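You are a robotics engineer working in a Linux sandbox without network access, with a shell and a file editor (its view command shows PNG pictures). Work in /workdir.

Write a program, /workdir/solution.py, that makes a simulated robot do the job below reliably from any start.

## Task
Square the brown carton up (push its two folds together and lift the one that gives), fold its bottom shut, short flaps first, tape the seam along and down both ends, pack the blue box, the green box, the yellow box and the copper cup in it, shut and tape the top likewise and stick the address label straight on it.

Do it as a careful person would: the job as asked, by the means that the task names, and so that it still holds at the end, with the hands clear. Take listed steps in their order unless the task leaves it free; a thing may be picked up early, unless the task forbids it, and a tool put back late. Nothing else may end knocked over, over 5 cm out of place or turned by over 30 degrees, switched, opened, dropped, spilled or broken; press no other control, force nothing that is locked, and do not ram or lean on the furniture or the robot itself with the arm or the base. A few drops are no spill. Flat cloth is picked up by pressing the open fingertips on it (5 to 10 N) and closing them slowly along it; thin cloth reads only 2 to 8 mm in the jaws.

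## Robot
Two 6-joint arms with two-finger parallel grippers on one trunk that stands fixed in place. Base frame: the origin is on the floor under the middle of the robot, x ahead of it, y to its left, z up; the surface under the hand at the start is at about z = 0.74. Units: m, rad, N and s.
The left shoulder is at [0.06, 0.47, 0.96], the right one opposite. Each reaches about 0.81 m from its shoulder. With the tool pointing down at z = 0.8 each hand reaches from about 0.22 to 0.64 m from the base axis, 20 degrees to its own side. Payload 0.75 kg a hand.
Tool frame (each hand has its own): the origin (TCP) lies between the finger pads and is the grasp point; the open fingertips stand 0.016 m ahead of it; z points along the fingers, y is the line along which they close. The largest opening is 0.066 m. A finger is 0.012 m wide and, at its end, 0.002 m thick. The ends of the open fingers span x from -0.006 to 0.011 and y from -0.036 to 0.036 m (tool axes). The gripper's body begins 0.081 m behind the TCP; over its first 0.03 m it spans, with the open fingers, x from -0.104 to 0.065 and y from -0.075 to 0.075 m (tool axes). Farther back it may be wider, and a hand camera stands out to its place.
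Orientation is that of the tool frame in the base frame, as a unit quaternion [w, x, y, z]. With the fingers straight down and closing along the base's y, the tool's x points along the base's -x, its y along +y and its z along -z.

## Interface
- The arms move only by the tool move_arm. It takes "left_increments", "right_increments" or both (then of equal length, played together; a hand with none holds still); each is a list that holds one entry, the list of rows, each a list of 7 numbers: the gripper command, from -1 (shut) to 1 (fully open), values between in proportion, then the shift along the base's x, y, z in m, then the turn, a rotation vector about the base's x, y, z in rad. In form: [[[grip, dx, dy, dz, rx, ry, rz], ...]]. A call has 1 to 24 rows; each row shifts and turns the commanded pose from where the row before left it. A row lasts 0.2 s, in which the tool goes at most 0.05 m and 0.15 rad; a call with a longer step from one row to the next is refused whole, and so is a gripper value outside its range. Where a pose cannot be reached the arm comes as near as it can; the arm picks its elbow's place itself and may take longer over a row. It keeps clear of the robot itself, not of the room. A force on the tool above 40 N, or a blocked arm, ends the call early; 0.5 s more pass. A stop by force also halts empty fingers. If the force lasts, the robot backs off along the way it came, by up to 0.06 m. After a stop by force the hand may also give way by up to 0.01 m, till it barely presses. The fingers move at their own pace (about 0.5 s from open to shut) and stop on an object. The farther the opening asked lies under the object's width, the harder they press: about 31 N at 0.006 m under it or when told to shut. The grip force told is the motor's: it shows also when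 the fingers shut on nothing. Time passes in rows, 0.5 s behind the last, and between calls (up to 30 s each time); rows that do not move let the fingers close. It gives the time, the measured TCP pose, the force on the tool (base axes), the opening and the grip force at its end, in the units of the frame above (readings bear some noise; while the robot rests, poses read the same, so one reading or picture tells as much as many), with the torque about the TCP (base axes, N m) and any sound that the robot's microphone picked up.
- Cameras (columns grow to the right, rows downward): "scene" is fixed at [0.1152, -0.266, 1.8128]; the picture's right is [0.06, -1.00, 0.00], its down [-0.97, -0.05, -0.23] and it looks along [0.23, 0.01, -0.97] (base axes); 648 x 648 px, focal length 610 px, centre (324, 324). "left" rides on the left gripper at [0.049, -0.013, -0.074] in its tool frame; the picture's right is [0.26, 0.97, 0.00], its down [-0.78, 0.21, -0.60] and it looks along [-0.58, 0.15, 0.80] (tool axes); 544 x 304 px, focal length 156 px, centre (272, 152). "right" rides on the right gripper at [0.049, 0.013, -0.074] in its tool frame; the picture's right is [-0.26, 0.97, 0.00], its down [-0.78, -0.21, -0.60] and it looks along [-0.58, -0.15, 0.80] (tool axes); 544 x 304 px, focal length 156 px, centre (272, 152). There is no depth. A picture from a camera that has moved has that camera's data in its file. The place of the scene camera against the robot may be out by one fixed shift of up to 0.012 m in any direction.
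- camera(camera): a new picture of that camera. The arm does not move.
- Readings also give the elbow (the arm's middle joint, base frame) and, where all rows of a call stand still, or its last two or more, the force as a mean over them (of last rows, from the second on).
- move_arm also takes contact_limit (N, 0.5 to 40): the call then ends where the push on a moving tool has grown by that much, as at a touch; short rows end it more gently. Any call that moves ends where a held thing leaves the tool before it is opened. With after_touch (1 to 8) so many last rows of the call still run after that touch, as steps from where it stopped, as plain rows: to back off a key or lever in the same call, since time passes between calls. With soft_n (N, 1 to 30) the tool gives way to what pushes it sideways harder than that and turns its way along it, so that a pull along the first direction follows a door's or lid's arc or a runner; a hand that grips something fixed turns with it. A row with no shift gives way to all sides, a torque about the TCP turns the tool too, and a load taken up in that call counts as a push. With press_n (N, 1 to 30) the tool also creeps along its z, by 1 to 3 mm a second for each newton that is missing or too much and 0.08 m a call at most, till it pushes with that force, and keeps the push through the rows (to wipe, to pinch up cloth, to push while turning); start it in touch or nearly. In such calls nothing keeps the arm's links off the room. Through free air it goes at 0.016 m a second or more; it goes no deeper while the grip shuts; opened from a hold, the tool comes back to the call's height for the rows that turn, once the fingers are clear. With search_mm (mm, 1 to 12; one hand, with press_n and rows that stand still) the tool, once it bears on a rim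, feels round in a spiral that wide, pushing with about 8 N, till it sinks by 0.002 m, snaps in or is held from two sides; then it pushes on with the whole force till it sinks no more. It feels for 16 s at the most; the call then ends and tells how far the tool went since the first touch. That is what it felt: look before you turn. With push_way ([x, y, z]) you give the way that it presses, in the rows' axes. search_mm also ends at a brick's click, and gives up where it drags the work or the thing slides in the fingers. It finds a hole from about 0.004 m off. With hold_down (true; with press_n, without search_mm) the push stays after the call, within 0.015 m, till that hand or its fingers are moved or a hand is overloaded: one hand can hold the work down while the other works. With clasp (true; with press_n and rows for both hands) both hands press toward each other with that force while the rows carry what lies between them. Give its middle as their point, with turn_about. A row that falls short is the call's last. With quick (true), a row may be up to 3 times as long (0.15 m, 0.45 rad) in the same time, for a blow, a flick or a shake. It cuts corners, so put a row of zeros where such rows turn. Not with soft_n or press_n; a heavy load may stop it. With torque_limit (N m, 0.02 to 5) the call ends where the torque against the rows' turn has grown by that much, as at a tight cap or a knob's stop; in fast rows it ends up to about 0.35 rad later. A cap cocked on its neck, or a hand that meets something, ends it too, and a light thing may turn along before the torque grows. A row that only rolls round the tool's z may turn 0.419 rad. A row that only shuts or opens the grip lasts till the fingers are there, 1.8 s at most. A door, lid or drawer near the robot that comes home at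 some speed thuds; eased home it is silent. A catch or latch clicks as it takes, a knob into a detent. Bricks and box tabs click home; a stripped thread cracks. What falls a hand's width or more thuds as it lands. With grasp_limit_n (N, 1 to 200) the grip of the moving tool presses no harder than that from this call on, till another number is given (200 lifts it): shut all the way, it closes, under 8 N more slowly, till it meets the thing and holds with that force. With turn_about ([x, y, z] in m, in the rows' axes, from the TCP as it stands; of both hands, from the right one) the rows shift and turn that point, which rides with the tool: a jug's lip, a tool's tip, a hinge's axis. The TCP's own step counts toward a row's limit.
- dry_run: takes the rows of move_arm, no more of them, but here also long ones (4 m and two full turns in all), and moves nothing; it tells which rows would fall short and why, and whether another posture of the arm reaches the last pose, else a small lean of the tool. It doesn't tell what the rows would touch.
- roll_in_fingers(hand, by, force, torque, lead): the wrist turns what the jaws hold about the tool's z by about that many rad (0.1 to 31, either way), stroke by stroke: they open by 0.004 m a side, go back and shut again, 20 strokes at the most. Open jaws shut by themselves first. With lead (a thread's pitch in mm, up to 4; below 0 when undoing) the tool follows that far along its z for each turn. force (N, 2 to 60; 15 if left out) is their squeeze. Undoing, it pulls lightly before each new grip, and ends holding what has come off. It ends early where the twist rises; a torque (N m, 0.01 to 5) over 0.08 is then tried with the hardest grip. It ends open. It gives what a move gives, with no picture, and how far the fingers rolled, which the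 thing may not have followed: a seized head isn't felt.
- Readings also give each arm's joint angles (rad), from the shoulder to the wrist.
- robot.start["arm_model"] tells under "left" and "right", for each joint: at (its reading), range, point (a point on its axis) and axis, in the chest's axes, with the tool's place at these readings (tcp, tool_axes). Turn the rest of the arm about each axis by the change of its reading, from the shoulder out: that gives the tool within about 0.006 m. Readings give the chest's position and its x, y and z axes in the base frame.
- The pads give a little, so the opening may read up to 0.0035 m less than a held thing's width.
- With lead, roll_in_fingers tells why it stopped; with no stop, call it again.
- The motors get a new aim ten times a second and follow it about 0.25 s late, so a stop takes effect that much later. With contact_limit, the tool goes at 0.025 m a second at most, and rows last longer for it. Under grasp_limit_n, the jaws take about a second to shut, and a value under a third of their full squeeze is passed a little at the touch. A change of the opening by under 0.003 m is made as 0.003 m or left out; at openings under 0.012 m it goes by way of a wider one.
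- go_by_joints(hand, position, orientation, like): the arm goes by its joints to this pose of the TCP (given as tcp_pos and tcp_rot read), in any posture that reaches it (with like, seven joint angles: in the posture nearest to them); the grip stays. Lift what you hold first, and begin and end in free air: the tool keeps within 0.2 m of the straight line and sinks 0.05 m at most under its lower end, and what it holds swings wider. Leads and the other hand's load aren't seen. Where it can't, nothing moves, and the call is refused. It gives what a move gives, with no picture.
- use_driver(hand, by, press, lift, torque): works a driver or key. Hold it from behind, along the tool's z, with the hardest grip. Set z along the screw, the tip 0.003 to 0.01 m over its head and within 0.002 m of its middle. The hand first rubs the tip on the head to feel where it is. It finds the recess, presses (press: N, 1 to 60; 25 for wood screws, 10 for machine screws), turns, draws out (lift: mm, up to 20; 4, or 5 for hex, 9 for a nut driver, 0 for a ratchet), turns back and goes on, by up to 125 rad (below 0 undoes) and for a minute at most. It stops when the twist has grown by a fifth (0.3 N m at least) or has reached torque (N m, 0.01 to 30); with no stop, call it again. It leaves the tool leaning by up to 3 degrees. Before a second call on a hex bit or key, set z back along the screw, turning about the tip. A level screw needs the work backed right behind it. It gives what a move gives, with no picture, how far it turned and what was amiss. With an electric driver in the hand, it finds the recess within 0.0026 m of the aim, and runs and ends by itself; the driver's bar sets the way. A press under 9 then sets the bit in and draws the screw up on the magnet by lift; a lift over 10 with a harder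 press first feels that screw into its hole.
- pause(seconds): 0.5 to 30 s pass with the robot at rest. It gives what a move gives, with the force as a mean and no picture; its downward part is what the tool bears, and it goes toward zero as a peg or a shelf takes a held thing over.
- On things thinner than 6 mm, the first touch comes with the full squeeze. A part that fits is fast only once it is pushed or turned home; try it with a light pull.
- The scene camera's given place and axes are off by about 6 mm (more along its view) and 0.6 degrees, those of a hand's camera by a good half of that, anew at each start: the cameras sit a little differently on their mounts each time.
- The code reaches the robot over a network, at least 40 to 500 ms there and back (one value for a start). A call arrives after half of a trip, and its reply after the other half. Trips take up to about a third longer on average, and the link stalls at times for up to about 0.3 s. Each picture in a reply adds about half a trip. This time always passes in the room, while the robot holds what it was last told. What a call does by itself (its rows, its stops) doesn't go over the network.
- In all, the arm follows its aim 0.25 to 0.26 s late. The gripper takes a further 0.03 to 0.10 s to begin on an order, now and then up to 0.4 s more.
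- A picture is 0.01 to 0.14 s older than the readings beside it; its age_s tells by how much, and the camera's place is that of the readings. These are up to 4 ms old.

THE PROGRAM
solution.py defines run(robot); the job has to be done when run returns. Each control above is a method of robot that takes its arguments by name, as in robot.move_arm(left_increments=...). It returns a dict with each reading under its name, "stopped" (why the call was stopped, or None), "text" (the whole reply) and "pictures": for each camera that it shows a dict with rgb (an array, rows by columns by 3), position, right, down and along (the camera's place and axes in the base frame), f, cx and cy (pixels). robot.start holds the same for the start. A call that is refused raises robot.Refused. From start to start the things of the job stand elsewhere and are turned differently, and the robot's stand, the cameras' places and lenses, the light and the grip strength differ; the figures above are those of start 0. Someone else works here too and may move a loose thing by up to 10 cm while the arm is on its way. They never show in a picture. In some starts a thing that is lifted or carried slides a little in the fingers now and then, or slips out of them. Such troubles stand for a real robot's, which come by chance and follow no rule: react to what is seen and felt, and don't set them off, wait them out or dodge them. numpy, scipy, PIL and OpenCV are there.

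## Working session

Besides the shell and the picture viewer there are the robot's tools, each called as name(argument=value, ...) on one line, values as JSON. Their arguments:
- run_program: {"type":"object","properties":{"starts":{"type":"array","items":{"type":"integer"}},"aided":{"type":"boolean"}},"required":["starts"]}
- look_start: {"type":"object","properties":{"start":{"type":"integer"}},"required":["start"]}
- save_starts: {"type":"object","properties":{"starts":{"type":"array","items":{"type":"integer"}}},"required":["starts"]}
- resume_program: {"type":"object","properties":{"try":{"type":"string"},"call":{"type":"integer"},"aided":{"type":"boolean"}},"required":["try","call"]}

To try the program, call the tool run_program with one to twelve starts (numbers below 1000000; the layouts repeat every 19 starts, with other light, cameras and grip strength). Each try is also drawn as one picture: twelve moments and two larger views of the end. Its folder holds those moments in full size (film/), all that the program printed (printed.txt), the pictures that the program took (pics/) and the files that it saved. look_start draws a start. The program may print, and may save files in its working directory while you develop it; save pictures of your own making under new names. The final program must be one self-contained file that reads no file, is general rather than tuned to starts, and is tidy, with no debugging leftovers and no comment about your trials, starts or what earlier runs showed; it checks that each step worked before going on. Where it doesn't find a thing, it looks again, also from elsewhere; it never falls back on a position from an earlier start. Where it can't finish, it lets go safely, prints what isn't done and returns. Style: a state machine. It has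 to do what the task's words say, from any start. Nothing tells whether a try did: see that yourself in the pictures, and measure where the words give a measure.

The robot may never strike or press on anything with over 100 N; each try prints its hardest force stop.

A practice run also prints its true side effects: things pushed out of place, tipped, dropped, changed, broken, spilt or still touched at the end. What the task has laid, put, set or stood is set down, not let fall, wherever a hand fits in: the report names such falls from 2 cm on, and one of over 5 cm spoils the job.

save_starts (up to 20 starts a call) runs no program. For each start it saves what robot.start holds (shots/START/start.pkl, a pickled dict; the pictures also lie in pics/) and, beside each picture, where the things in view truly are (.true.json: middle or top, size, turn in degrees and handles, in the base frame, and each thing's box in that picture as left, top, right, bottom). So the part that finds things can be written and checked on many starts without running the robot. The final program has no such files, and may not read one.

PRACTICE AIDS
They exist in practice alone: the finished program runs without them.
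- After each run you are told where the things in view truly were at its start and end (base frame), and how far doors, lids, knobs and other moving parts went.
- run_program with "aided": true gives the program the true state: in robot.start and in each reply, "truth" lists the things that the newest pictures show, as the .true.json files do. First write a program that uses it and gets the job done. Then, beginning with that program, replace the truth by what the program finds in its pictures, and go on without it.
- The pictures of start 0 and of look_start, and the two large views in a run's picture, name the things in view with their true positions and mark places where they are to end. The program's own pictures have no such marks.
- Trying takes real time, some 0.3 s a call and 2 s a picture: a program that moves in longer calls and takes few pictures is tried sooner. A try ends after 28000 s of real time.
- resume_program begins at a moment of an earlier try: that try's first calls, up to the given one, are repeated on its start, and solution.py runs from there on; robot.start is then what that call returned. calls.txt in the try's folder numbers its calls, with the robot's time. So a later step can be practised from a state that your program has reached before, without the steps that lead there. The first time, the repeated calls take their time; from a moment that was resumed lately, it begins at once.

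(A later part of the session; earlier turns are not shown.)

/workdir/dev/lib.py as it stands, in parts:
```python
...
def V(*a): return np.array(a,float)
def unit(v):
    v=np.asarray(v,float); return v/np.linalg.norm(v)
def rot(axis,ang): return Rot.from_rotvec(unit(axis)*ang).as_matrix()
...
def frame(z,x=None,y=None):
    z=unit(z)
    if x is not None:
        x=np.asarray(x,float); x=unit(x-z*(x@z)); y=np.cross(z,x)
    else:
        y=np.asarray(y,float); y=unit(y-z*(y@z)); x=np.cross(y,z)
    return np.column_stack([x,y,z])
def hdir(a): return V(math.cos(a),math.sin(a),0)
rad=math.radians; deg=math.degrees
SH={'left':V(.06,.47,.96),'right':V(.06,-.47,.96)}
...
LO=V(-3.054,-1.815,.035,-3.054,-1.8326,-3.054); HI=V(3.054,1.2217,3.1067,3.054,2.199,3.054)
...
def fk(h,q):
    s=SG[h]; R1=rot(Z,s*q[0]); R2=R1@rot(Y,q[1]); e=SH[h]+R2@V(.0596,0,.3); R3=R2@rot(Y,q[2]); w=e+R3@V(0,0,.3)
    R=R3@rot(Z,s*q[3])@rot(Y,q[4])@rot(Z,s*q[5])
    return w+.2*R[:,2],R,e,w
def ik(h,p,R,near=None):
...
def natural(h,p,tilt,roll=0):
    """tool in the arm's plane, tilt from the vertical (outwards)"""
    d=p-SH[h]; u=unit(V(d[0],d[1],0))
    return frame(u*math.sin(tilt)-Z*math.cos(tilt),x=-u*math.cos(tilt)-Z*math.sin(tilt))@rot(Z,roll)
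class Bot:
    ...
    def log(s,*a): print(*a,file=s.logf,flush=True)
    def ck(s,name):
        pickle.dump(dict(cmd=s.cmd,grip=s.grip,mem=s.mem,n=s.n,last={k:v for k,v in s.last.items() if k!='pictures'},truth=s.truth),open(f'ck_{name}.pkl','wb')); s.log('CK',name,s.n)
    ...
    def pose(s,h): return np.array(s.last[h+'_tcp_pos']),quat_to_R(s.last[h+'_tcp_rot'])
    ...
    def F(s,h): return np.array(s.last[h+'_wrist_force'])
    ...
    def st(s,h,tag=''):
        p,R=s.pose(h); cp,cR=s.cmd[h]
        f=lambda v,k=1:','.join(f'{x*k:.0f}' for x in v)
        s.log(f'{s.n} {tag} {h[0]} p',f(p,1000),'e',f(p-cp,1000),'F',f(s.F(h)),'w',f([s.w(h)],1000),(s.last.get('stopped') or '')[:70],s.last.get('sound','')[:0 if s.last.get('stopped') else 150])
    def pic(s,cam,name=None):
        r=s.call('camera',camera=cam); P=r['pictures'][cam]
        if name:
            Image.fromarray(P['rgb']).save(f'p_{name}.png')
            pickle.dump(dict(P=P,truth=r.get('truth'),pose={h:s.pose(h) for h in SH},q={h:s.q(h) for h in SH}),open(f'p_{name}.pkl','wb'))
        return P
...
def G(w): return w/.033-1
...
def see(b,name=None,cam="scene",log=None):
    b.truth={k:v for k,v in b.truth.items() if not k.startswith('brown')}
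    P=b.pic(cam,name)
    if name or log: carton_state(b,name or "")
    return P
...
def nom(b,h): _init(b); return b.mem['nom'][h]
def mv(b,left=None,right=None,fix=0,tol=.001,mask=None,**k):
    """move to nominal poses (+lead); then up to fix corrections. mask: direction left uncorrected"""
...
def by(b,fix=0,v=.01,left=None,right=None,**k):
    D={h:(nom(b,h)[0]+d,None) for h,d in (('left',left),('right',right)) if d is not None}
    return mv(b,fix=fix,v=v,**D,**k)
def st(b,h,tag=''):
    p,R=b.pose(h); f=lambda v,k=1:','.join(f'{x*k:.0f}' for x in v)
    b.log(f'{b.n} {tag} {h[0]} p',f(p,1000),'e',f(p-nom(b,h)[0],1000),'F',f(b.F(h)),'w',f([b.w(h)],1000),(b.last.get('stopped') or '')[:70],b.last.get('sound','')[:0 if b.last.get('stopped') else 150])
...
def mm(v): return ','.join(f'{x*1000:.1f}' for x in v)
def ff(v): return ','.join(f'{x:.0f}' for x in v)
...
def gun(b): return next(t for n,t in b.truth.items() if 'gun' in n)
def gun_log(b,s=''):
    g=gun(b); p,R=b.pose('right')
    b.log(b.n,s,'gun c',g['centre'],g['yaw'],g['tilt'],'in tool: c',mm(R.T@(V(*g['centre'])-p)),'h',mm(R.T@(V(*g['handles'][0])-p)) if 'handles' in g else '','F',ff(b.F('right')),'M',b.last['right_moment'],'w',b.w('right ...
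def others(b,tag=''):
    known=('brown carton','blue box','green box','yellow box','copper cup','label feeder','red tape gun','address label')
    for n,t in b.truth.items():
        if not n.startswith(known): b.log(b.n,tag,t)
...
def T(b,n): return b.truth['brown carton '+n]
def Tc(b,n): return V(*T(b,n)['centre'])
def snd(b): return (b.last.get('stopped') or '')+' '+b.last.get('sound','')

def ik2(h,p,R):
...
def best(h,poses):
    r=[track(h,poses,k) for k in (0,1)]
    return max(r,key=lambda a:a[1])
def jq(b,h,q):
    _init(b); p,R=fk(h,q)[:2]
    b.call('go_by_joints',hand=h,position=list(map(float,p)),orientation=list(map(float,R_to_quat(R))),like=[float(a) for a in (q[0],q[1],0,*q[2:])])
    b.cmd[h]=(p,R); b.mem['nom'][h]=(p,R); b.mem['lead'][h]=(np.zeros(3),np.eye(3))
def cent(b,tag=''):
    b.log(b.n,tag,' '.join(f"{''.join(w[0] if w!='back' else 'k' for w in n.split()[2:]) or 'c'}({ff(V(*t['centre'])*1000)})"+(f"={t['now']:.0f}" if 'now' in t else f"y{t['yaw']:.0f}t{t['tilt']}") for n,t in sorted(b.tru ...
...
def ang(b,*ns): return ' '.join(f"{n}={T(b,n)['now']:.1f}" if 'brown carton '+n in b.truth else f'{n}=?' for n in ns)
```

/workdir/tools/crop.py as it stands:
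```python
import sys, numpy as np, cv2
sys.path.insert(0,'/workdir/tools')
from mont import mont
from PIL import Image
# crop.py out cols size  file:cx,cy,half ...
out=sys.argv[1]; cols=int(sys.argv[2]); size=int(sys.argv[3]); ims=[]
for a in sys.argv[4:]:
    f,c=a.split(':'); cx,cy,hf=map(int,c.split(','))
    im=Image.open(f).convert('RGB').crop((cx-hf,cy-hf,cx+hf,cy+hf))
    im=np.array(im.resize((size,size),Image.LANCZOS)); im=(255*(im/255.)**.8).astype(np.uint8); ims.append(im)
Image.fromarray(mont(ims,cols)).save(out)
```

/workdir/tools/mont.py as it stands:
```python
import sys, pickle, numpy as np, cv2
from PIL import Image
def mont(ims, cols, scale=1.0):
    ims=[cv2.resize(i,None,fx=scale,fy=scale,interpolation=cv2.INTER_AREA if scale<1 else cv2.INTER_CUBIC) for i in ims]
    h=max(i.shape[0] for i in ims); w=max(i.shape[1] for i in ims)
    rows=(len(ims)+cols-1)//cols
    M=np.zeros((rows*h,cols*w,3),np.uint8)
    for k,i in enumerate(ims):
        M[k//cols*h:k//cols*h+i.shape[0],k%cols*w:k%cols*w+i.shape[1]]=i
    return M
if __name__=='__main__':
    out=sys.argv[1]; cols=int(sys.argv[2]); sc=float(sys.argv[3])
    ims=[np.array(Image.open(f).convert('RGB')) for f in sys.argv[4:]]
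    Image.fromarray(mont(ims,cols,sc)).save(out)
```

View /workdir/start0/pics/000_scene.png

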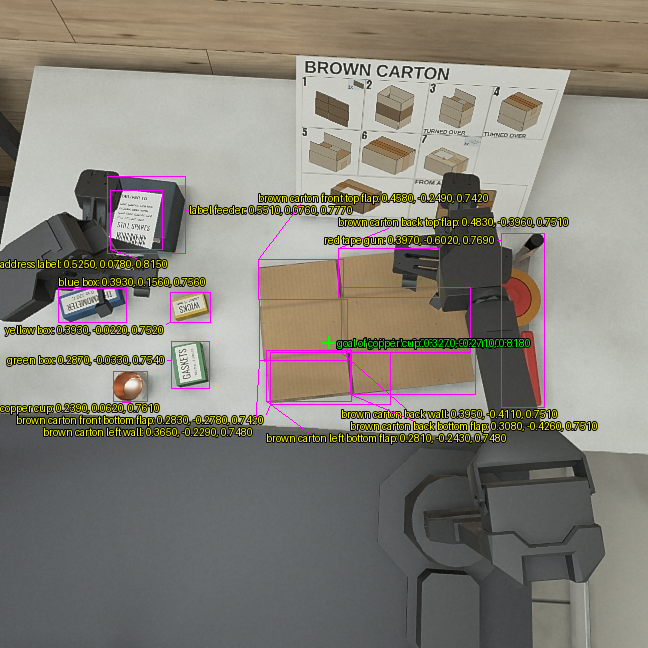

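```bash
cd /workdir; cat > solution.py <<'E'
import sys; sys.path.insert(0,'/workdir/dev')
from lib import *
def run(robot):
    b=Bot(robot,ck='/workdir/runs/041_start6/ck_a.pkl')
    mv(b,left=(nom(b,'left')[0]+V(0,.03,.06),None),right=(nom(b,'right')[0]+V(0,-.03,.06),None))
    see(b); cent(b)
    mv(b,left=(nom(b,'left')[0]+V(0,.12,.03),None),right=(nom(b,'right')[0]+Z*.04,None,G(.04)))
    see(b); cent(b)
    C=(Tc(b,'front wall') if 'brown carton front wall' in b.truth else V(*b.truth['brown carton']['centre']))/2+Tc(b,'back wall')/2; C[2]=0
    a0=b.truth['brown carton']['yaw']+270
    def P(a,z,C=C): 
        o=hdir(rad(a)); return C+o*.0765+Z*z,frame(-Z,y=-o*sg)
    bestq=None
    for sg in (1,-1):
        Q,m=best('right',[P(a0,1.06),P(a0,.975)]+[P(a,.975) for a in range(181,271,15)]); b.log(sg,m,Q[0])
        if bestq is None or m>bestq[0]: bestq=(m,sg,Q[0])
    sg=bestq[1]; jq(b,'right',bestq[2]); mv(b,right=P(a0,1.03),fix=2); mv(b,right=P(a0,.978),fix=1); mv(b,right=(None,None,-1),hold=2); st(b,'right')
    W=V(.36,-.16,0)
    for i,a in enumerate((203,225,248,270)): mv(b,right=P(a,.98,C+(W-C)*(i+1)/4),v=.01,fix=1)
    mv(b,right=(None,None,G(.03)),hold=2); by(b,right=Z*.07); mv(b,right=(nom(b,'right')[0]-Y*.08,None,-1)); see(b); cent(b); b.ck('a')
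    Fw=V(*b.truth['brown carton']['centre']); Kw=Tc(b,'back wall'); n=unit((Kw-Fw)*V(1,1,0))
    N={'right':n,'left':-n}; Hg={'right':V(Fw[0],Fw[1],.918),'left':V(Kw[0],Kw[1],.918)}; e=np.cross(n,Z)
    RR={h:frame(N[h]*math.sin(rad(t))-Z*math.cos(rad(t)),x=-N[h]) for h,t in (('left',55),('right',45))}
    def P(h,a,r=.05,off=.003):
        n=N[h]; a=rad(a); d=Z*math.cos(a)+n*math.sin(a); o=-n*math.cos(a)+Z*math.sin(a)
        return Hg[h]+d*r+o*off-RR[h]@V(0,0,.016),RR[h]
    for h in SH:
        Q,m=best(h,[(P(h,-30)[0]+Z*.08,RR[h]),P(h,-30),P(h,95)]); b.log(h,m); jq(b,h,Q[0])
    mv(b,**{h:P(h,-30) for h in SH},fix=2); b.mem['Hg']=Hg; b.mem['N']=N; b.ck('b')
    a0=-10
    for top in (30,60,75,85,90):
        r=mv(b,**{h:[P(h,a) for a in range(a0,top+1,5)] for h in SH},v=.005,fix=1); a0=top; see(b,f's{top}'); st(b,'right'); st(b,'left')
        if r['stopped']: break
    b.ck('c')
E
```

```text
(no output)
```

resume_program(try="041_start6", call=236, aided=true)

```text
start 6: the program ran to its end; ended at 347 s after 43 calls; force stops 0; side effects: spares carton back bottom is still touched; spares carton front bottom is still touched; picture: runs/042_start6/film.png
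truly, at the start (base frame, m): brown carton middle [0.404, -0.076, 0.742], turned -85.0 degrees; blue box middle [0.508, 0.161, 0.756], turned -2.0 degrees; brown carton inside top [0.359, -0.08, 0.818], turned -85.0 degrees; green box middle [0.279, 0.096, 0.754], turned -139.0 degrees; yellow box middle [0.394, 0.172, 0.752], turned 152.0 degrees; copper cup middle [0.222, 0.193, 0.761], turned -90.0 degrees; address label middle [0.4, 0.306, 0.815], turned -93.0 degrees; brown carton left bottom flap middle [0.316, -0.048, 0.748], turned to 0.0 degrees (shut 90.0, open 0.0); brown carton front bottom flap middle [0.315, -0.084, 0.742], turned to 0.0 degrees (shut 90.0, open 0.0); brown carton left wall middle [0.401, -0.041, 0.748], turned to 2.0 degrees (shut 90.0, open 0.0); label feeder middle [0.426, 0.305, 0.777], turned -93.0 degrees; brown carton back bottom flap middle [0.328, -0.233, 0.751], turned to 0.0 degrees (shut 90.0, open 0.0); brown carton back wall middle [0.416, -0.225, 0.751], turned to 178.0 degrees (shut 90.0, open 0.0); brown carton left top flap middle [0.486, -0.034, 0.748], turned to 0.0 degrees (shut 90.0, open 0.0); brown carton front top flap middle [0.492, -0.069, 0.742], turned to 0.0 degrees (shut 90.0, open 0.0); brown carton back top flap middle [0.505, -0.218, 0.751], turned to 0.0 degrees (shut 90.0, open 0.0)
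truly, at the end (base frame, m): brown carton middle [0.362, -0.226, 0.866], turned -3.0 degrees; blue box middle [0.508, 0.161, 0.756], turned -2.0 degrees; brown carton inside top [0.365, -0.15, 0.911], turned -3.0 degrees; green box middle [0.279, 0.096, 0.754], turned -139.0 degrees; yellow box middle [0.394, 0.172, 0.752], turned 152.0 degrees; copper cup middle [0.222, 0.193, 0.761], turned -90.0 degrees; address label middle [0.4, 0.306, 0.815], turned -93.0 degrees; brown carton back bottom flap middle [0.373, -0.111, 0.917], turned to 90.3 degrees (shut 90.0, open 0.0); brown carton front bottom flap middle [0.363, -0.188, 0.917], turned to 90.3 degrees (shut 90.0, open 0.0); brown carton right bottom flap middle [0.442, -0.152, 0.913], turned to 90.0 degrees (shut 90.0, open 0.0); brown carton back wall middle [0.375, -0.073, 0.866], turned to 92.4 degrees (shut 90.0, open 0.0); brown carton left bottom flap middle [0.295, -0.148, 0.913], turned to 90.0 degrees (shut 90.0, open 0.0); brown carton right wall middle [0.48, -0.155, 0.866], turned to 87.6 degrees (shut 90.0, open 0.0); brown carton left wall middle [0.257, -0.144, 0.866], turned to 87.6 degrees (shut 90.0, open 0.0); brown carton back top flap middle [0.375, -0.075, 0.778], turned to 2.9 degrees (shut 90.0, open 0.0); brown carton right top flap middle [0.48, -0.155, 0.781], turned to 0.0 degrees (shut 90.0, open 0.0)
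truly, parts that move: brown carton left bottom flap turns from 90 (shut) to 0 (open) degrees: 0 at the start, 0 to 148.5 on the way, 90 at the end; brown carton front bottom flap turns from 90 (shut) to 0 (open) degrees: 0 at the start, -1.9 to 90.3 on the way, 90.3 at the end; brown carton left wall turns from 90 (shut) to 0 (open) degrees: 2 at the start, 2 to 90.1 on the way, 87.6 at the end; brown carton back bottom flap turns from 90 (shut) to 0 (open) degrees: 0 at the start, 0 to 90.3 on the way, 90.3 at the end; brown carton back wall turns from 90 (shut) to 0 (open) degrees: 178 at the start, 89.9 to 178 on the way, 92.4 at the end; brown carton left top flap turns from 90 (shut) to 0 (open) degrees: 0 at the start, 0 to 0 on the way, -0 at the end; brown carton front top flap turns from 90 (shut) to 0 (open) degrees: 0 at the start, -2.4 to 0.6 on the way, -1.7 at the end; brown carton back top flap turns from 90 (shut) to 0 (open) degrees: 0 at the start, -0.2 to 3.6 on the way, 2.9 at the end
```

```bash
cd /workdir; cd $(ls -d runs/*|tail -1); cat log.txt; python3 ../../tools/crop.py ../../view/a.png 2 450 p_s30.png:400,300,160 $(ls p_s*.png | tail -1):400,300,160
```

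```text
238  c(260,-129,866)y-89t90 kbf(413,-134,955)=1 kw(414,-134,866)=93 fbf(261,-129,955)=1 lbf(335,-58,912)=92 ltf(336,-20,782)=-0 lw(336,-20,866)=87 rbf(340,-205,911)=93 rtf(338,-243,782)=0 rw(338,-243,866)=87
240  c(260,-129,866)y-89t90 kbf(413,-134,955)=1 kw(414,-134,866)=93 fbf(261,-129,955)=1 lbf(335,-58,912)=92 ltf(336,-20,782)=-0 lw(336,-20,866)=87 rbf(340,-205,911)=93 rtf(338,-243,782)=0 rw(338,-243,866)=87
1 0.4663732889612051 [1.0343 0.1108 1.4319 0.     1.5989 2.5876]
-1 0.6001072922902939 [ 1.0343  0.1108  1.4319  0.      1.5989 -0.554 ]
247  r p 261,-133,974 e 1,0,-4 F 0,1,4 w 2  
259  c(368,-235,866)y1t90 kbf(372,-83,955)=1 kw(372,-82,866)=93 fbf(368,-236,955)=-1 ftf(368,-235,778)=0 lbf(296,-161,914)=88 ltf(258,-160,782)=-0 lw(258,-160,866)=87 rbf(444,-156,914)=88 rw(482,-157,866)=87
CK a 259
left 0.47986959158221243
right 0.74267803915031
CK b 264
267 s30 c[0.364, -0.227, 0.867] yaw-1.0 tilt90 fbf=24 ftf=-0 kbf=35 ktf=2 kw=93 lbf=88 lw=87 rbf=88 rw=87
267  r p 371,-223,972 e 2,1,-2 F 3,-9,1 w 0  
267  l p 374,-91,968 e 3,0,-4 F -9,20,0 w 0  
270 s60 c[0.362, -0.227, 0.866] yaw-3.0 tilt90 fbf=56 ftf=-2 kbf=62 ktf=3 kw=92 lbf=89 lw=88 rbf=89 rw=88
270  r p 370,-202,961 e 1,3,4 F 1,-8,9 w 0  
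270  l p 374,-112,958 e 2,-1,3 F 2,6,5 w 0  
273 s75 c[0.362, -0.226, 0.866] yaw-3.0 tilt90 fbf=79 kbf=78 ktf=3 kw=92 lbf=89 lw=88 rbf=89 rtf=0 rw=88
273  r p 370,-195,947 e 1,4,2 F 3,-3,10 w 0  
273  l p 370,-120,945 e -1,-3,2 F 0,4,7 w 0  
276 s85 c[0.362, -0.227, 0.866] yaw-3.0 tilt90 fbf=90 kbf=90 ktf=2 kw=92 lbf=90 ltf=-0 lw=88 rbf=90 rw=88
276  r p 370,-194,939 e 2,2,3 F 4,-1,13 w 0  
276  l p 367,-122,934 e -4,-3,-0 F -4,4,6 w 0  
279 s90 c[0.362, -0.226, 0.866] yaw-3.0 tilt90 fbf=90 kbf=90 ktf=3 kw=92 lbf=90 lw=88 rbf=90 rtf=0 rw=88
279  r p 370,-194,939 e 1,3,7 F 1,-2,22 w 0  
279  l p 371,-121,933 e -0,-2,3 F 0,-0,9 w 0  
CK c 279
```

View /workdir/view/a.png

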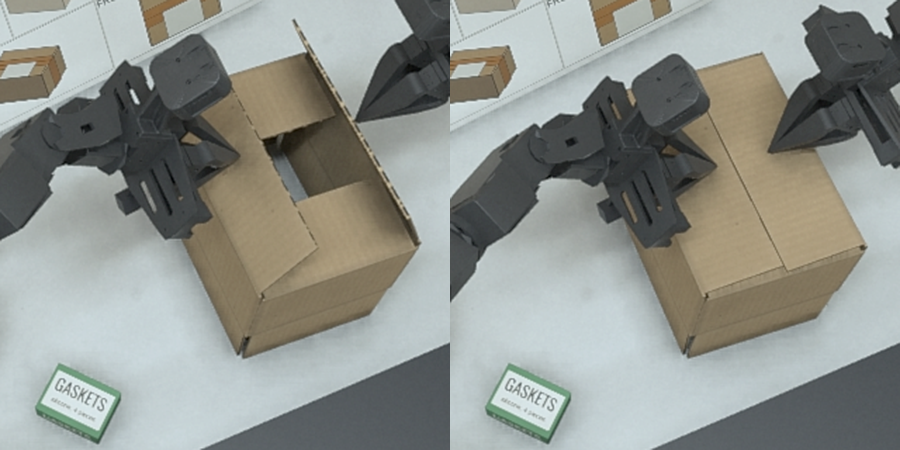

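```bash
cd /workdir
cat runs/025*/solution.py; echo; cat runs/025*/log.txt | cut -c1-200; echo ----; cat runs/028*/solution.py; cat runs/028*/log.txt | cut -c1-200
```

```text
import sys; sys.path.insert(0,'/workdir/dev')
from lib import *
def run(robot):
    b=Bot(robot,ck='/workdir/runs/024_start6/ck_a.pkl')
    C=V(.373,-.613,.769); a=hdir(rad(1)); s=np.cross(Z,a)
    R=frame(-Z,x=-a); p=C-a*.092-s*.0163
    b.log(gun(b))
    mv(b,right=(p,R),v=.015,fix=2)
    mv(b,right=(None,None,-1),hold=3); b.pic('right','r0'); gun_log(b,'shut')
    N=p+a*.245-Z*.029
    for i,t in enumerate((15,30,45,60,75,88)):
        q=N-a*.245*math.cos(rad(t+7))*1+Z*.2467*math.sin(rad(t+7))-a*.1*t/90
        mv(b,right=(q,R),v=.015); b.pic('right',f'r{1+i}'); gun_log(b,f'lift{t}')
    by(b,right=Z*.04); b.call('pause',seconds=1); b.pic('right','r7'); gun_log(b,'up'); b.log(gun(b)); b.ck('a')
    b.pic('scene','s')

{'name': 'red tape gun', 'centre': [0.373, -0.613, 0.769], 'size': [0.307, 0.125, 0.058], 'yaw': 1.0, 'tilt': 0, 'foot_top_z': [0.74, 0.798], 'handles': [[0.279, -0.633, 0.769]]}
159 shut gun c [0.373, -0.615, 0.769] 3.0 0 in tool: c -92.3,15.3,1.4 h 1.1,-3.9,1.2 F -0,-2,0 M [-0.04, -0.31, 0.0] w 0.0219 33.0  
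161 lift15 gun c [0.37, -0.615, 0.802] 2.0 14 in tool: c -91.5,13.4,24.0 h -0.7,-4.5,2.4 F -1,-0,-10 M [-0.26, 0.06, 0.07] w 0.0219 33.3  
163 lift30 gun c [0.378, -0.617, 0.834] 1.0 29 in tool: c -84.5,11.8,47.1 h -2.1,-4.9,3.7 F 1,-1,-10 M [-0.3, 0.11, 0.11] w 0.0219 32.7  
165 lift45 gun c [0.397, -0.619, 0.858] 0.0 42 in tool: c -73.9,11.2,66.9 h -4.1,-4.0,5.4 F 1,-1,-10 M [-0.22, 0.06, 0.09] w 0.0219 32.8  
167 lift60 gun c [0.416, -0.622, 0.878] -3.0 59 in tool: c -52.7,9.9,90.2 h -5.4,-4.0,9.3 F -8,3,-5 M [-0.17, 0.01, 0.03] w 0.0219 32.9  
169 lift75 gun c [0.453, -0.619, 0.888] -5.0 65 in tool: c -45.9,10.5,94.6 h -5.3,-3.4,9.9 F -8,4,-7 M [-0.16, -0.01, -0.01] w 0.0216 33.3  
171 lift88 gun c [0.493, -0.621, 0.888] -5.0 65 in tool: c -45.0,10.6,95.7 h -5.4,-3.4,10.0 F -10,4,-7 M [-0.08, -0.01, 0.05] w 0.0216 32.7  
174 up gun c [0.495, -0.62, 0.921] -5.0 66 in tool: c -45.2,10.5,95.4 h -5.3,-3.2,10.2 F -6,2,-8 M [-0.11, 0.0, 0.0] w 0.0216 32.6  
{'name': 'red tape gun', 'centre': [0.495, -0.62, 0.921], 'size': [0.307, 0.125, 0.058], 'yaw': -5.0, 'tilt': 66, 'foot_top_z': [0.767, 1.076], 'handles': [[0.457, -0.634, 1.007]]}
CK a 174
----
import sys; sys.path.insert(0,'/workdir/dev')
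from lib import *
def run(robot):
    b=Bot(robot,ck='/workdir/runs/014_start6/ck_0.pkl')
    C=V(.373,-.613,.769); a=hdir(rad(1)); s=np.cross(Z,a)
    R=frame(-Z,x=-a); p=C-a*.092-s*.0163
    mv(b,right=(b.pose('right')[0]*V(1,1,0)+Z*.92,None,G(.05))); mv(b,right=(p+Z*.1,R),fix=1)
    mv(b,right=(p,R),v=.015,fix=2)
    mv(b,right=(None,None,-1),hold=3); b.pic('right'); gun_log(b,'shut')
    mv(b,right=[(p+Z*.12,R),(p+Z*.29+X*.1,R)],v=.015); b.pic('right'); gun_log(b,'up')
    t=rad(25); R=frame(V(0,math.sin(t),-math.cos(t)),x=Y)
    mv(b,right=(V(.42,-.45,1.07),R),v=.02,wv=.08)
    pl=V(.42,-.04,.86); RL=frame(V(0,-1,-.0),x=Z)
    mv(b,left=(V(.40,.05,1.0),None,1)); jn(b,'left',pl+Z*.1,RL);mv(b,left=(pl+Z*.04,RL))
    mv(b,right=(V(.50,-.22,1.06),R),fix=2); b.pic('left','l0'); b.pic('right'); gun_log(b,'over'); b.log(b.q('right')); b.ck('a')
    r=feel(b,'right',-Z,.06); st(b,'right'); b.pic('left','l1'); b.pic('right'); gun_log(b,'down'); 
    for i in range(3):
        by(b,right=-X*.03,v=.01); st(b,'right'); b.pic('left',f'l{i+2}'); b.pic('right'); gun_log(b,'roll'); 
    b.ck('b')
    by(b,right=Z*.03); st(b,'right'); b.pic('left','l5'); gun_log(b,'up'); see(b,'s');others(b)
14 shut gun c [0.373, -0.614, 0.769] 2.0 0 in tool: c -92.2,15.2,-0.7 h 1.2,-4.0,-0.5 F -4,3,3 M [-0.1, -0.22, 0.04] w 0.0216 33.2  
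16 up gun c [0.419, -0.621, 0.952] -5.0 72 in tool: c -38.3,9.5,99.0 h -7.6,-4.1,10.3 F -8,4,-9 M [-0.2, -0.02, 0.03] w 0.0216 33.4  
25 over gun c [0.518, -0.211, 0.946] 86.0 96 in tool: c -36.2,18.2,98.1 h -5.3,-1.5,10.2 F 10,4,-5 M [-0.09, 0.06, -0.05] w 0.0216 33.0  
[0.358 0.419 1.08  0.414 1.506 1.932]
CK a 25
27  r p 499,-220,1013 e 1,1,6 F 10,3,11 w 22  
29 down gun c [0.517, -0.213, 0.906] 80.0 95 in tool: c -42.1,15.6,99.2 h -7.5,-1.5,12.1 F 10,3,11 M [-0.22, 0.75, 0.14] w 0.0219 32.6  
30  r p 472,-222,1014 e 3,-1,6 F 10,3,10 w 22  
32 roll gun c [0.492, -0.215, 0.907] 65.0 95 in tool: c -41.9,16.9,98.8 h -7.0,-1.1,11.5 F 10,3,10 M [-0.09, 0.23, 0.11] w 0.0216 33.4  
33  r p 442,-221,1014 e 4,-1,6 F 10,2,9 w 22  
35 roll gun c [0.463, -0.214, 0.908] 63.0 95 in tool: c -41.2,17.0,98.3 h -7.7,-0.8,11.4 F 10,2,9 M [-0.2, 0.22, 0.12] w 0.0216 32.6  
36  r p 413,-221,1014 e 5,-0,6 F 8,2,8 w 22  
38 roll gun c [0.434, -0.214, 0.908] 64.0 95 in tool: c -41.4,17.5,98.4 h -7.9,-1.3,11.4 F 8,2,8 M [-0.18, 0.27, 0.15] w 0.0216 33.0  
CK b 38
39  r p 408,-222,1028 e 0,-2,-10 F -2,-1,-10 w 22  
40 up gun c [0.426, -0.218, 0.922] 80.0 94 in tool: c -41.3,17.5,97.7 h -7.1,-0.4,11.0 F -2,-1,-10 M [0.1, -0.09, -0.1] w 0.0216 32.9  
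41 s c[0.404, -0.076, 0.742] yaw-85.0 tilt0 fbf=-0 ftf=0 kbf=0 ktf=0 kw=178 lbf=0 ltf=0 lw=2
```

```bash
cd /workdir; cat >> dev/lib.py <<'E'
def gun_pose(Pr,t,lam,phi,ga=.2435,gs=.034,gz=0.):
    """tool pose for roller centre Pr, travel t, forward lean lam, gun angle phi in the jaws"""
    a=-Z*math.cos(lam)-t*math.sin(lam); s=-t*math.cos(lam)+Z*math.sin(lam); k=np.cross(a,s)
    return Pr-a*ga+s*gs+k*gz,frame(a*math.sin(phi)-k*math.cos(phi),y=s)
E
cat > /tmp/r.py <<'E'
import sys; sys.path.insert(0,'/workdir/dev')
from lib import *
for C in (V(.36,-.15,0),V(.36,-.22,0),V(.42,-.2,0)):
  for az in (180,150,135,120,90):
    t=hdir(rad(az)); row=[]
    for phi in (70,55,40,25,10):
        f=rad(phi)
        path=[gun_pose(C-t*.15+Z*.88,t,rad(-10),f),gun_pose(C-t*.124+Z*.88,t,rad(-10),f),gun_pose(C-t*.124+Z*.93,t,0,f),gun_pose(C+Z*.932,t,rad(10),f),gun_pose(C+t*.124+Z*.93,t,rad(40),f),gun_pose(C+t*.124+Z*.87,t,rad(40),f),gun_pose(C+t*.14+Z*.86,t,rad(-10),f)]
        row.append(f"{best('right',path)[1]:5.2f}")
    print(C[:2],az,*row)
E
python3 /tmp/r.py
```

```text
[ 0.36 -0.15] 180 -9.00 -9.00 -9.00 -9.00 -0.02
[ 0.36 -0.15] 150 -9.00 -0.71 -0.90 -1.27 -1.49
[ 0.36 -0.15] 135 -9.00 -0.75 -0.97 -1.44 -2.50
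[ 0.36 -0.15] 120 -9.00 -9.00 -9.00 -1.36 -1.98
[ 0.36 -0.15] 90 -9.00 -9.00 -9.00 -9.00 -9.00
[ 0.36 -0.22] 180 -9.00 -9.00 -9.00 -0.38 -9.00
[ 0.36 -0.22] 150 -0.67 -0.78 -0.95 -1.23 -4.34
[ 0.36 -0.22] 135 -0.69 -0.81 -1.01 -1.38 -2.91
[ 0.36 -0.22] 120 -9.00 -0.90 -1.13 -1.39 -2.06
[ 0.36 -0.22] 90 -9.00 -9.00 -9.00 -9.00  0.04
[ 0.42 -0.2 ] 180 -9.00 -9.00 -9.00 -9.00 -9.00
[ 0.42 -0.2 ] 150 -9.00 -9.00 -0.85 -1.20 -1.37
[ 0.42 -0.2 ] 135 -9.00 -0.70 -0.90 -1.30 -1.53
[ 0.42 -0.2 ] 120 -9.00 -9.00 -1.00 -1.41 -1.68
[ 0.42 -0.2 ] 90 -9.00 -9.00 -9.00 -9.00 -9.00
```

```bash
cd /workdir; cat > /tmp/r.py <<'E'
import sys; sys.path.insert(0,'/workdir/dev')
from lib import *
FL=np.diag([-1,-1,1.])
for C in (V(.36,-.15,0),V(.36,-.22,0),V(.42,-.25,0)):
  for az in (180,165,150,135,120,105,90):
    t=hdir(rad(az)); row=[]
    for flip in (0,1):
      for phi in (70,55,40,25,10):
        f=rad(phi)
        path=[gun_pose(C-t*.14+Z*.88,t,rad(-10),f),gun_pose(C-t*.124+Z*.88,t,rad(-10),f),gun_pose(C-t*.124+Z*.93,t,0,f),gun_pose(C+Z*.932,t,rad(10),f),gun_pose(C+t*.124+Z*.93,t,rad(35),f),gun_pose(C+t*.124+Z*.88,t,rad(35),f),gun_pose(C+t*.14+Z*.87,t,rad(0),f)]
        if flip: path=[(p,R@FL) for p,R in path]
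        Q,m=best('right',path)
        k='' if Q is None else str(1+np.argmin(np.minimum((Q-LO).min(0),(HI-Q).min(0))))
        row.append(f"{m:5.2f}/{k}" if Q is not None else '   --  ')
      row.append('|')
    print(C[:2],az,*row)
E
python3 /tmp/r.py
```

```text
[ 0.36 -0.15] 180    --      --      --   -0.16/6  0.14/3 |    --      --      --    0.10/2  0.14/6 |
[ 0.36 -0.15] 165    --      --   -0.70/6 -1.03/6 -1.40/4 |    --      --    0.50/2  0.11/2 -0.04/3 |
[ 0.36 -0.15] 150    --   -0.65/6 -0.84/6 -1.16/6 -1.52/4 |    --    0.74/5  0.52/2  0.12/3 -0.05/3 |
[ 0.36 -0.15] 135    --   -0.71/6 -0.92/6 -1.31/6 -2.06/4 |    --    0.50/5  0.62/5  0.33/2 -0.08/3 |
[ 0.36 -0.15] 120    --      --   -1.08/6 -1.33/4 -1.80/4 |    --      --    0.56/5  0.32/2 -0.06/3 |
[ 0.36 -0.15] 105    --      --      --      --    0.06/4 |    --      --      --      --    0.06/5 |
[ 0.36 -0.15] 90    --      --      --      --      --   |    --      --      --      --      --   |
[ 0.36 -0.22] 180    --      --      --    0.28/6  0.38/3 |    --      --      --    0.28/3  0.38/3 |
[ 0.36 -0.22] 165    --      --   -0.67/6 -0.88/6 -4.51/6 |    --      --    0.55/5  0.20/3 -1.57/4 |
[ 0.36 -0.22] 150 -0.59/6 -0.70/6 -0.87/6 -1.13/6 -4.03/6 |  0.34/5  0.68/5  0.55/5  0.17/3 -0.93/4 |
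[ 0.36 -0.22] 135 -0.65/6 -0.77/6 -0.95/6 -1.27/6 -2.13/4 |  0.30/5  0.60/5  0.59/5  0.29/3 -0.04/3 |
[ 0.36 -0.22] 120    --   -0.85/6 -1.07/6 -1.36/4 -1.84/4 |    --    0.37/5  0.67/5  0.37/5 -0.03/3 |
[ 0.36 -0.22] 105    --      --   -1.14/4 -1.32/4 -1.69/4 |    --      --    0.43/5  0.33/5 -0.04/3 |
[ 0.36 -0.22] 90    --      --      --      --    0.13/3 |    --      --      --      --    0.13/3 |
[ 0.42 -0.25] 180    --      --      --      --      --   |    --      --      --      --      --   |
[ 0.42 -0.25] 165    --      --      --   -0.24/6  0.11/3 |    --      --      --    0.14/2  0.11/6 |
[ 0.42 -0.25] 150    --      --   -0.72/6 -1.02/6 -1.49/4 |    --      --    0.51/2  0.13/3 -0.04/3 |
[ 0.42 -0.25] 135 -0.56/6 -0.68/6 -0.86/6 -1.17/6 -1.54/4 |  0.38/5  0.73/5  0.53/2  0.13/3 -0.06/3 |
[ 0.42 -0.25] 120    --   -0.74/6 -0.94/6 -1.32/6 -2.04/4 |    --    0.51/5  0.62/5  0.34/3 -0.06/3 |
[ 0.42 -0.25] 105    --      --   -1.10/4 -1.34/4 -1.79/4 |    --      --    0.58/5  0.35/2 -0.07/3 |
[ 0.42 -0.25] 90    --      --      --   -1.30/4 -1.87/4 |    --      --      --    0.18/2  0.05/5 |
```

```bash
cd /workdir; cat >> dev/lib.py <<'E'
def jpath(h,qa,qb,step=.1):
    n=max(1,math.ceil(np.abs(qb-qa).max()/step)); return [fk(h,qa+(qb-qa)*i/n)[:2] for i in range(1,n+1)]
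def qnear(b,h,p,R):
    s=ik2(h,p,R); q=b.q(h); return min(s,key=lambda a:np.abs(a-q).sum())
def ccentre(b):
    C=(V(*b.truth['brown carton']['centre'])); u=hdir(rad(b.truth['brown carton']['yaw'])); n=np.cross(Z,u)
    return (C+n*.0765)*V(1,1,0),u,n
E
cat > solution.py <<'E'
import sys; sys.path.insert(0,'/workdir/dev')
from lib import *
def run(robot):
    b=Bot(robot,ck='/workdir/runs/041_start6/ck_a.pkl')
    mv(b,left=(nom(b,'left')[0]+V(0,.03,.06),None),right=(nom(b,'right')[0]+V(0,-.03,.06),None))
    mv(b,left=(nom(b,'left')[0]+V(0,.12,.03),None),right=(nom(b,'right')[0]+Z*.04,None,G(.04)))
    see(b); C,u,n=ccentre(b)
    a0=b.truth['brown carton']['yaw']+270
    def P(a,z,C=C): 
        o=hdir(rad(a)); return C+o*.0765+Z*z,frame(-Z,y=o)
    Q,m=best('right',[P(a0,1.06),P(a0,.975),P(225,.975)])
    jq(b,'right',Q[0]); mv(b,right=P(a0,1.03),fix=2); mv(b,right=P(a0,.978),fix=1); mv(b,right=(None,None,-1),hold=2)
    W=V(.37,-.19,0)
    for i,a in enumerate((203,222)): mv(b,right=P(a,.98,C+(W-C)*(i+1)/2),v=.01,fix=1)
    mv(b,right=(None,None,G(.03)),hold=2); by(b,right=Z*.07); mv(b,right=(nom(b,'right')[0]-n*.06,None,-1)); see(b); cent(b); b.ck('a')
    C,u,n=ccentre(b)
    N={'right':n,'left':-n}; Hg={h:C-N[h]*.0765-u*.055+Z*.918 for h in SH}
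    d=rot(Z,rad(-15))@u
    RR={'right':frame(n*math.sin(rad(45))-Z*math.cos(rad(45)),x=-n),'left':frame(d*math.sin(rad(40))-Z*math.cos(rad(40)),x=-d)}
    def P(h,a,r=.05,off=.003):
        n=N[h]; a=rad(a); d=Z*math.cos(a)+n*math.sin(a); o=-n*math.cos(a)+Z*math.sin(a)
        return Hg[h]+d*r+o*off-RR[h]@V(0,0,.016),RR[h]
    A0={'left':-45,'right':-30}
    for h in SH:
        Q,m=best(h,[(P(h,A0[h])[0]+Z*.08,RR[h]),P(h,A0[h]),P(h,95)]); b.log(h,m); jq(b,h,Q[0])
    mv(b,**{h:P(h,A0[h]) for h in SH},fix=2)
    a0=-10
    for top in (30,60,75,86):
        r=mv(b,**{h:[P(h,a+(A0[h]+30)*max(0,60-a)/60) for a in range(a0,top+1,5)] for h in SH},v=.005,fix=1); a0=top; see(b,f's{top}'); st(b,'right'); st(b,'left')
        if r['stopped']: return
    p,R=nom(b,'left'); y=R[:,1]*np.sign(R[:,1]@n)
    mv(b,left=(p-y*.0265+Z*.001,R,G(.053)),v=.007,fix=1); see(b,'o'); st(b,'left')
    by(b,left=-Z*.005); st(b,'left')
    by(b,right=Z*.06-n*.06); see(b,'h'); cent(b); b.ck('b')
    C=V(.373,-.613,.769); a=hdir(rad(1)); s=np.cross(Z,a)
    R=frame(-Z,x=a); p=C-a*.092-s*.0163
    mv(b,right=(V(.3,-.5,1.03),None,G(.05)))
    Q,m=best('right',[(p+Z*.15,R),(p,R)]); b.log(m,Q[0]); jq(b,'right',Q[0]); mv(b,right=(p+Z*.06,R),fix=1)
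    mv(b,right=(p,R),v=.015,fix=2)
    mv(b,right=(None,None,-1),hold=3); b.pic('right','r0'); gun_log(b,'shut'); b.ck('c')
    mv(b,right=[(p+Z*.12,R),(p+Z*.29+X*.1,R),(p+Z*.34+X*.1,R)],v=.015); b.pic('right','r1'); gun_log(b,'up')
    q=b.q('right'); p2=V(.42,-.52,1.12); q2=ik('right',p2,natural('right',p2,rad(20)))
    mv(b,right=jpath('right',q,q2),wv=.08); b.pic('right','r2'); see(b,'g0'); gun_log(b,'spun')
    for t in (45,64,40):
        mv(b,right=(p2,natural('right',p2,rad(t))),wv=.06,fix=1); b.pic('right',f'r{t}'); see(b); gun_log(b,f't{t}')
    b.ck('d')
E
```

```text
(no output)
```

resume_program(try="041_start6", call=236, aided=true)

```text
start 6: the program ran to its end; ended at 393 s after 67 calls; force stops 0; side effects: spares carton back bottom is still touched; spares tape gun is still touched; spares carton front bottom is still touched; picture: runs/043_start6/film.png
truly, at the start (base frame, m): brown carton middle [0.404, -0.076, 0.742], turned -85.0 degrees; blue box middle [0.508, 0.161, 0.756], turned -2.0 degrees; brown carton inside top [0.359, -0.08, 0.818], turned -85.0 degrees; green box middle [0.279, 0.096, 0.754], turned -139.0 degrees; yellow box middle [0.394, 0.172, 0.752], turned 152.0 degrees; copper cup middle [0.222, 0.193, 0.761], turned -90.0 degrees; address label middle [0.4, 0.306, 0.815], turned -93.0 degrees; brown carton left bottom flap middle [0.316, -0.048, 0.748], turned to 0.0 degrees (shut 90.0, open 0.0); brown carton front bottom flap middle [0.315, -0.084, 0.742], turned to 0.0 degrees (shut 90.0, open 0.0); brown carton left wall middle [0.401, -0.041, 0.748], turned to 2.0 degrees (shut 90.0, open 0.0); label feeder middle [0.426, 0.305, 0.777], turned -93.0 degrees; brown carton back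 bottom flap middle [0.328, -0.233, 0.751], turned to 0.0 degrees (shut 90.0, open 0.0); brown carton back wall middle [0.416, -0.225, 0.751], turned to 178.0 degrees (shut 90.0, open 0.0); brown carton left top flap middle [0.486, -0.034, 0.748], turned to 0.0 degrees (shut 90.0, open 0.0); brown carton front top flap middle [0.492, -0.069, 0.742], turned to 0.0 degrees (shut 90.0, open 0.0); brown carton back top flap middle [0.505, -0.218, 0.751], turned to 0.0 degrees (shut 90.0, open 0.0)
truly, at the end (base frame, m): brown carton middle [0.302, -0.268, 0.864], turned -51.0 degrees; blue box middle [0.508, 0.161, 0.756], turned -2.0 degrees; brown carton inside top [0.361, -0.219, 0.91], turned -51.0 degrees; green box middle [0.279, 0.096, 0.754], turned -139.0 degrees; yellow box middle [0.394, 0.172, 0.752], turned 152.0 degrees; copper cup middle [0.222, 0.193, 0.761], turned -90.0 degrees; address label middle [0.4, 0.306, 0.815], turned -93.0 degrees; brown carton left bottom flap middle [0.314, -0.162, 0.912], turned to 90.0 degrees (shut 90.0, open 0.0); brown carton left wall middle [0.29, -0.132, 0.865], turned to 90.4 degrees (shut 90.0, open 0.0); brown carton back bottom flap middle [0.39, -0.194, 0.916], turned to 90.3 degrees (shut 90.0, open 0.0); brown carton front bottom flap middle [0.331, -0.244, 0.919], turned to 84.3 degrees (shut 90.0, open 0.0); brown carton back wall middle [0.42, -0.169, 0.866], turned to 89.6 degrees (shut 90.0, open 0.0); red tape gun middle [0.423, -0.539, 1.022], turned -10.0 degrees; brown carton right bottom flap middle [0.407, -0.276, 0.912], turned to 90.0 degrees (shut 90.0, open 0.0); brown carton left top flap middle [0.291, -0.131, 0.78], turned to -0.0 degrees (shut 90.0, open 0.0); brown carton right top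 flap middle [0.432, -0.305, 0.78], turned to 0.0 degrees (shut 90.0, open 0.0)
truly, parts that move: brown carton left bottom flap turns from 90 (shut) to 0 (open) degrees: 0 at the start, 0 to 92.2 on the way, 90 at the end; brown carton front bottom flap turns from 90 (shut) to 0 (open) degrees: 0 at the start, -1.2 to 85.6 on the way, 84.3 at the end; brown carton left wall turns from 90 (shut) to 0 (open) degrees: 2 at the start, 2 to 91.4 on the way, 90.4 at the end; brown carton back bottom flap turns from 90 (shut) to 0 (open) degrees: 0 at the start, 0 to 90.3 on the way, 90.3 at the end; brown carton back wall turns from 90 (shut) to 0 (open) degrees: 178 at the start, 88.6 to 178 on the way, 89.6 at the end; brown carton left top flap turns from 90 (shut) to 0 (open) degrees: 0 at the start, 0 to 0 on the way, -0 at the end; brown carton front top flap turns from 90 (shut) to 0 (open) degrees: 0 at the start, -0.8 to 13.1 on the way, 13.1 at the end; brown carton back top flap turns from 90 (shut) to 0 (open) degrees: 0 at the start, -6.8 to 0.8 on the way, -6.8 at the end
```

```bash
cd /workdir; cd $(ls -d runs/*|tail -1); cat log.txt; python3 ../../tools/crop.py ../../view/a.png 3 360 p_s30.png:440,300,200 p_h.png:440,300,200 p_g0.png:440,300,200 p_r1.png:272,152,272 p_r64.png:272,152,272 p_r40.png:272,152,272
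```

```text
251  c(321,-245,866)y-47t90 kbf(437,-146,955)=1 kw(438,-146,866)=92 fbf(320,-245,955)=-1 ftf(320,-245,778)=-0 lbf(328,-142,914)=88 ltf(304,-113,782)=-0 lw(304,-113,866)=88 rbf(430,-249,914)=88 rw(455,-278,866)=88
CK a 251
left 0.5020275507451387
right 0.04468690885845414
259 s30 c[0.334, -0.242, 0.866] yaw-46.0 tilt89 fbf=20 ftf=2 kbf=17 ktf=0 kw=93 lbf=88 ltf=-0 lw=87 rbf=88 rw=87
259  r p 292,-198,973 e 0,-0,-1 F -10,-9,2 w 0  
259  l p 386,-96,977 e 8,6,-1 F -2,19,-1 w 0  
262 s60 c[0.313, -0.257, 0.866] yaw-51.0 tilt90 fbf=60 ftf=5 kbf=49 ktf=-2 kw=91 lbf=88 ltf=-0 lw=89 rbf=88
262  r p 308,-181,960 e 3,3,4 F -4,-2,6 w 0  
262  l p 361,-123,964 e 1,-3,7 F 6,4,8 w 0  
265 s75 c[0.308, -0.26, 0.867] yaw-51.0 tilt90 fbf=76 ftf=8 kbf=75 ktf=-2 kw=89 lbf=89 ltf=-0 lw=91 rbf=89
265  r p 311,-178,947 e 1,2,1 F 1,1,6 w 0  
265  l p 347,-129,950 e -9,-5,4 F 2,5,8 w 0  
268 s86 c[0.307, -0.261, 0.866] yaw-52.0 tilt90 fbf=84 ftf=8 kbf=90 ktf=-2 kw=89 lbf=90 ltf=-0 lw=91 rbf=90
268  r p 313,-179,938 e 1,-0,1 F 1,2,6 w 0  
268  l p 346,-131,939 e -9,-6,1 F 5,-10,16 w 0  
271 o c[0.311, -0.26, 0.866] yaw-51.0 tilt90 fbf=86 ftf=6 kbf=90 kw=89 lbf=90 ltf=-0 lw=91 rbf=90 rw=91
271  l p 336,-136,939 e 5,2,1 F 1,17,10 w 52  
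272  l p 336,-136,939 e 5,1,5 F 4,7,16 w 52  
274 h c[0.304, -0.266, 0.865] yaw-51.0 tilt90 fbf=85 ftf=12 kbf=90 kw=89 lbf=90 ltf=-0 lw=91 rbf=90 rw=91
274  c(304,-266,865)y-51t90 kbf(392,-192,916)=90 kw(422,-167,866)=89 fbf(333,-242,919)=85 ftf(311,-260,777)=12 lbf(317,-159,912)=90 ltf(293,-129,781)=-0 lw(293,-130,865)=91 rbf(409,-274,912)=90 rw(434,-303,866)=91
CK b 274
0.38251863901955496 [-0.6287 -0.1572  2.2387  0.      1.0601  2.4955]
283 shut gun c [0.373, -0.614, 0.769] 2.0 0 in tool: c 93.3,-14.4,-2.7 h -0.1,3.9,-2.2 F 0,0,0 M [-0.28, -0.21, 0.0] w 0.0216 32.8  
CK c 283
286 up gun c [0.422, -0.618, 1.008] -5.0 71 in tool: c 43.9,-10.0,92.1 h 12.2,3.7,3.5 F -8,4,-11 M [-0.17, -0.03, 0.0] w 0.0216 33.5  
291 g0 c[0.302, -0.267, 0.864] yaw-51.0 tilt89 fbf=85 kbf=90 kw=90 lbf=90 ltf=-0 lw=90 rbf=90
291 spun gun c [0.41, -0.539, 1.005] -80.0 90 in tool: c 40.3,-20.5,91.3 h 13.8,-1.1,2.2 F 10,-2,2 M [0.12, 0.27, -0.01] w 0.0216 33.0  
295 t45 gun c [0.454, -0.541, 1.028] -9.0 118 in tool: c 39.3,-18.4,89.3 h 12.1,-0.8,0.5 F 8,-1,0 M [0.16, 0.51, -0.03] w 0.0216 33.1  
299 t64 gun c [0.463, -0.541, 1.034] -7.0 123 in tool: c 56.9,-16.5,78.0 h 9.2,1.4,-2.4 F 6,1,-2 M [0.11, 0.41, 0.01] w 0.0216 32.9  
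303 t40 gun c [0.423, -0.539, 1.022] -10.0 99 in tool: c 58.7,-19.2,78.6 h 11.1,-0.7,-1.4 F -6,-0,-10 M [0.12, -0.23, 0.02] w 0.0216 33.1  
CK d 303
```

View /workdir/view/a.png

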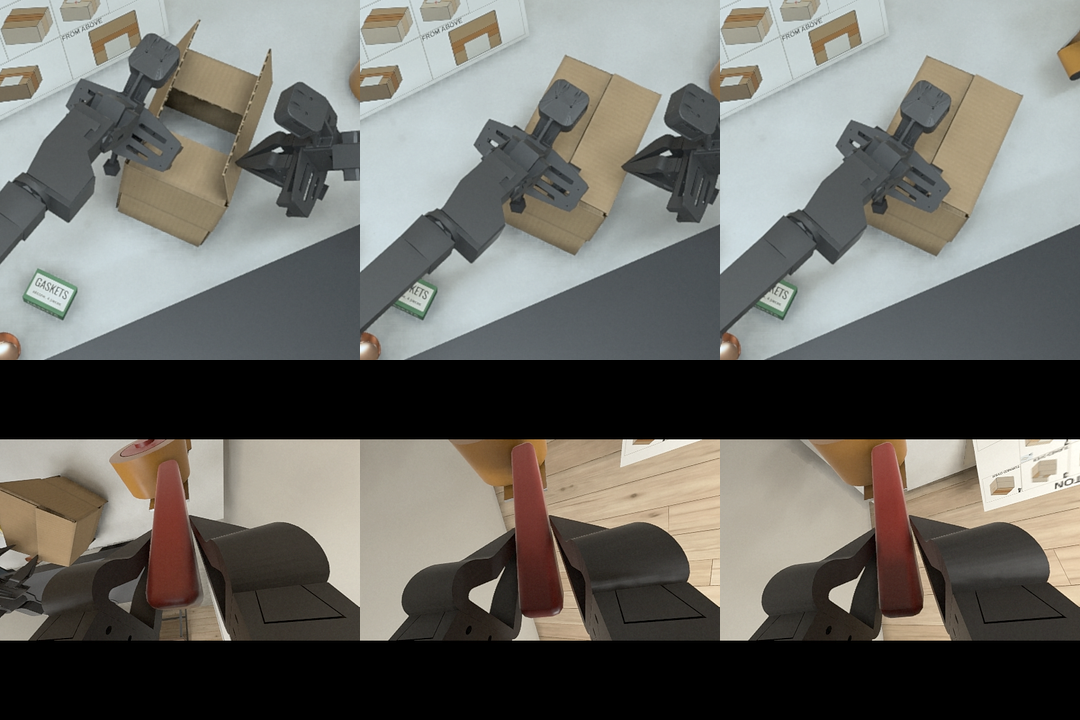

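```bash
cd /workdir
cat >> dev/lib.py <<'E'
def gun_in_tool(b,sg=-1):
    """gun frame at the roller (columns a,s,k) and roller centre in the read tool frame"""
    g=gun(b); p,R=b.pose('right'); c=V(*g['centre']); d=c-V(*g['handles'][0]); e=unit(d)
    y=sg*R[:,1]; y=unit(y-e*(y@e)); th=math.atan2(.0184,.0943)
    a=e*math.cos(th)-y*math.sin(th); s=y*math.cos(th)+e*math.sin(th)
    return R.T@np.column_stack([a,s,np.cross(a,s)]),R.T@(c+a*.1415-s*.0505-p)
def gun_at(Pr,t,lam,GT):
    lam=rad(lam); a=-Z*math.cos(lam)-t*math.sin(lam); s=-t*math.cos(lam)+Z*math.sin(lam)
    R=np.column_stack([a,s,np.cross(a,s)])@GT[0].T
    return Pr-R@GT[1],R
def roller(b,C,u):
    GT=gun_in_tool(b); p,R=b.pose('right'); r=p+R@GT[1]-C; A=R@GT[0]; n=np.cross(Z,u)
    return f'roller u,n,z {mm((r@u,r@n,r[2]))} lean {deg(math.asin(A[:,0]@u)):.0f} side {deg(math.asin(A[:,0]@n)):.0f} F {ff(b.F("right"))} {snd(b)[:100]}'
E
cat > solution.py <<'E'
import sys; sys.path.insert(0,'/workdir/dev')
from lib import *
def run(robot):
    b=Bot(robot,ck='/workdir/runs/043_start6/ck_d.pkl')
    see(b); C,u,n=ccentre(b); t=-u; GT=gun_in_tool(b); b.log(GT)
    P=lambda uu,z,lam:gun_at(C+u*uu+Z*z,t,lam,GT)
    def L(tag,pic=False):
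        see(b,tag if pic else None); b.pic('right'); C2,u2,_=ccentre(b); b.log(b.n,tag,roller(b,C2,u2),'C',mm(C2[:2]),ang(b,'front bottom flap','back bottom flap')); others(b)
        if pic: b.pic('left','l'+tag)
    mv(b,right=P(.16,.95,-10),fix=2); L('a'); GT=gun_in_tool(b)
    mv(b,right=P(.145,.878,-10),fix=2); L('b',1); b.ck('a')
    mv(b,right=P(.119,.878,-10),v=.005,fix=1,mask=u); L('c',1)
    mv(b,right=P(.119,.918,-10),v=.005,fix=1,mask=u); L('d')
    mv(b,right=[P(.112+.007*math.cos(rad(a)),.918+.007*math.sin(rad(a)),-10+a/9) for a in (30,60,90)],v=.003); L('e',1)
    mv(b,right=P(.07,.925,0),v=.005,fix=1,mask=Z); L('f',1)
    mv(b,right=P(.02,.925,0),v=.005,fix=1,mask=Z); L('g',1); b.ck('b')
E
```

```text
(no output)
```

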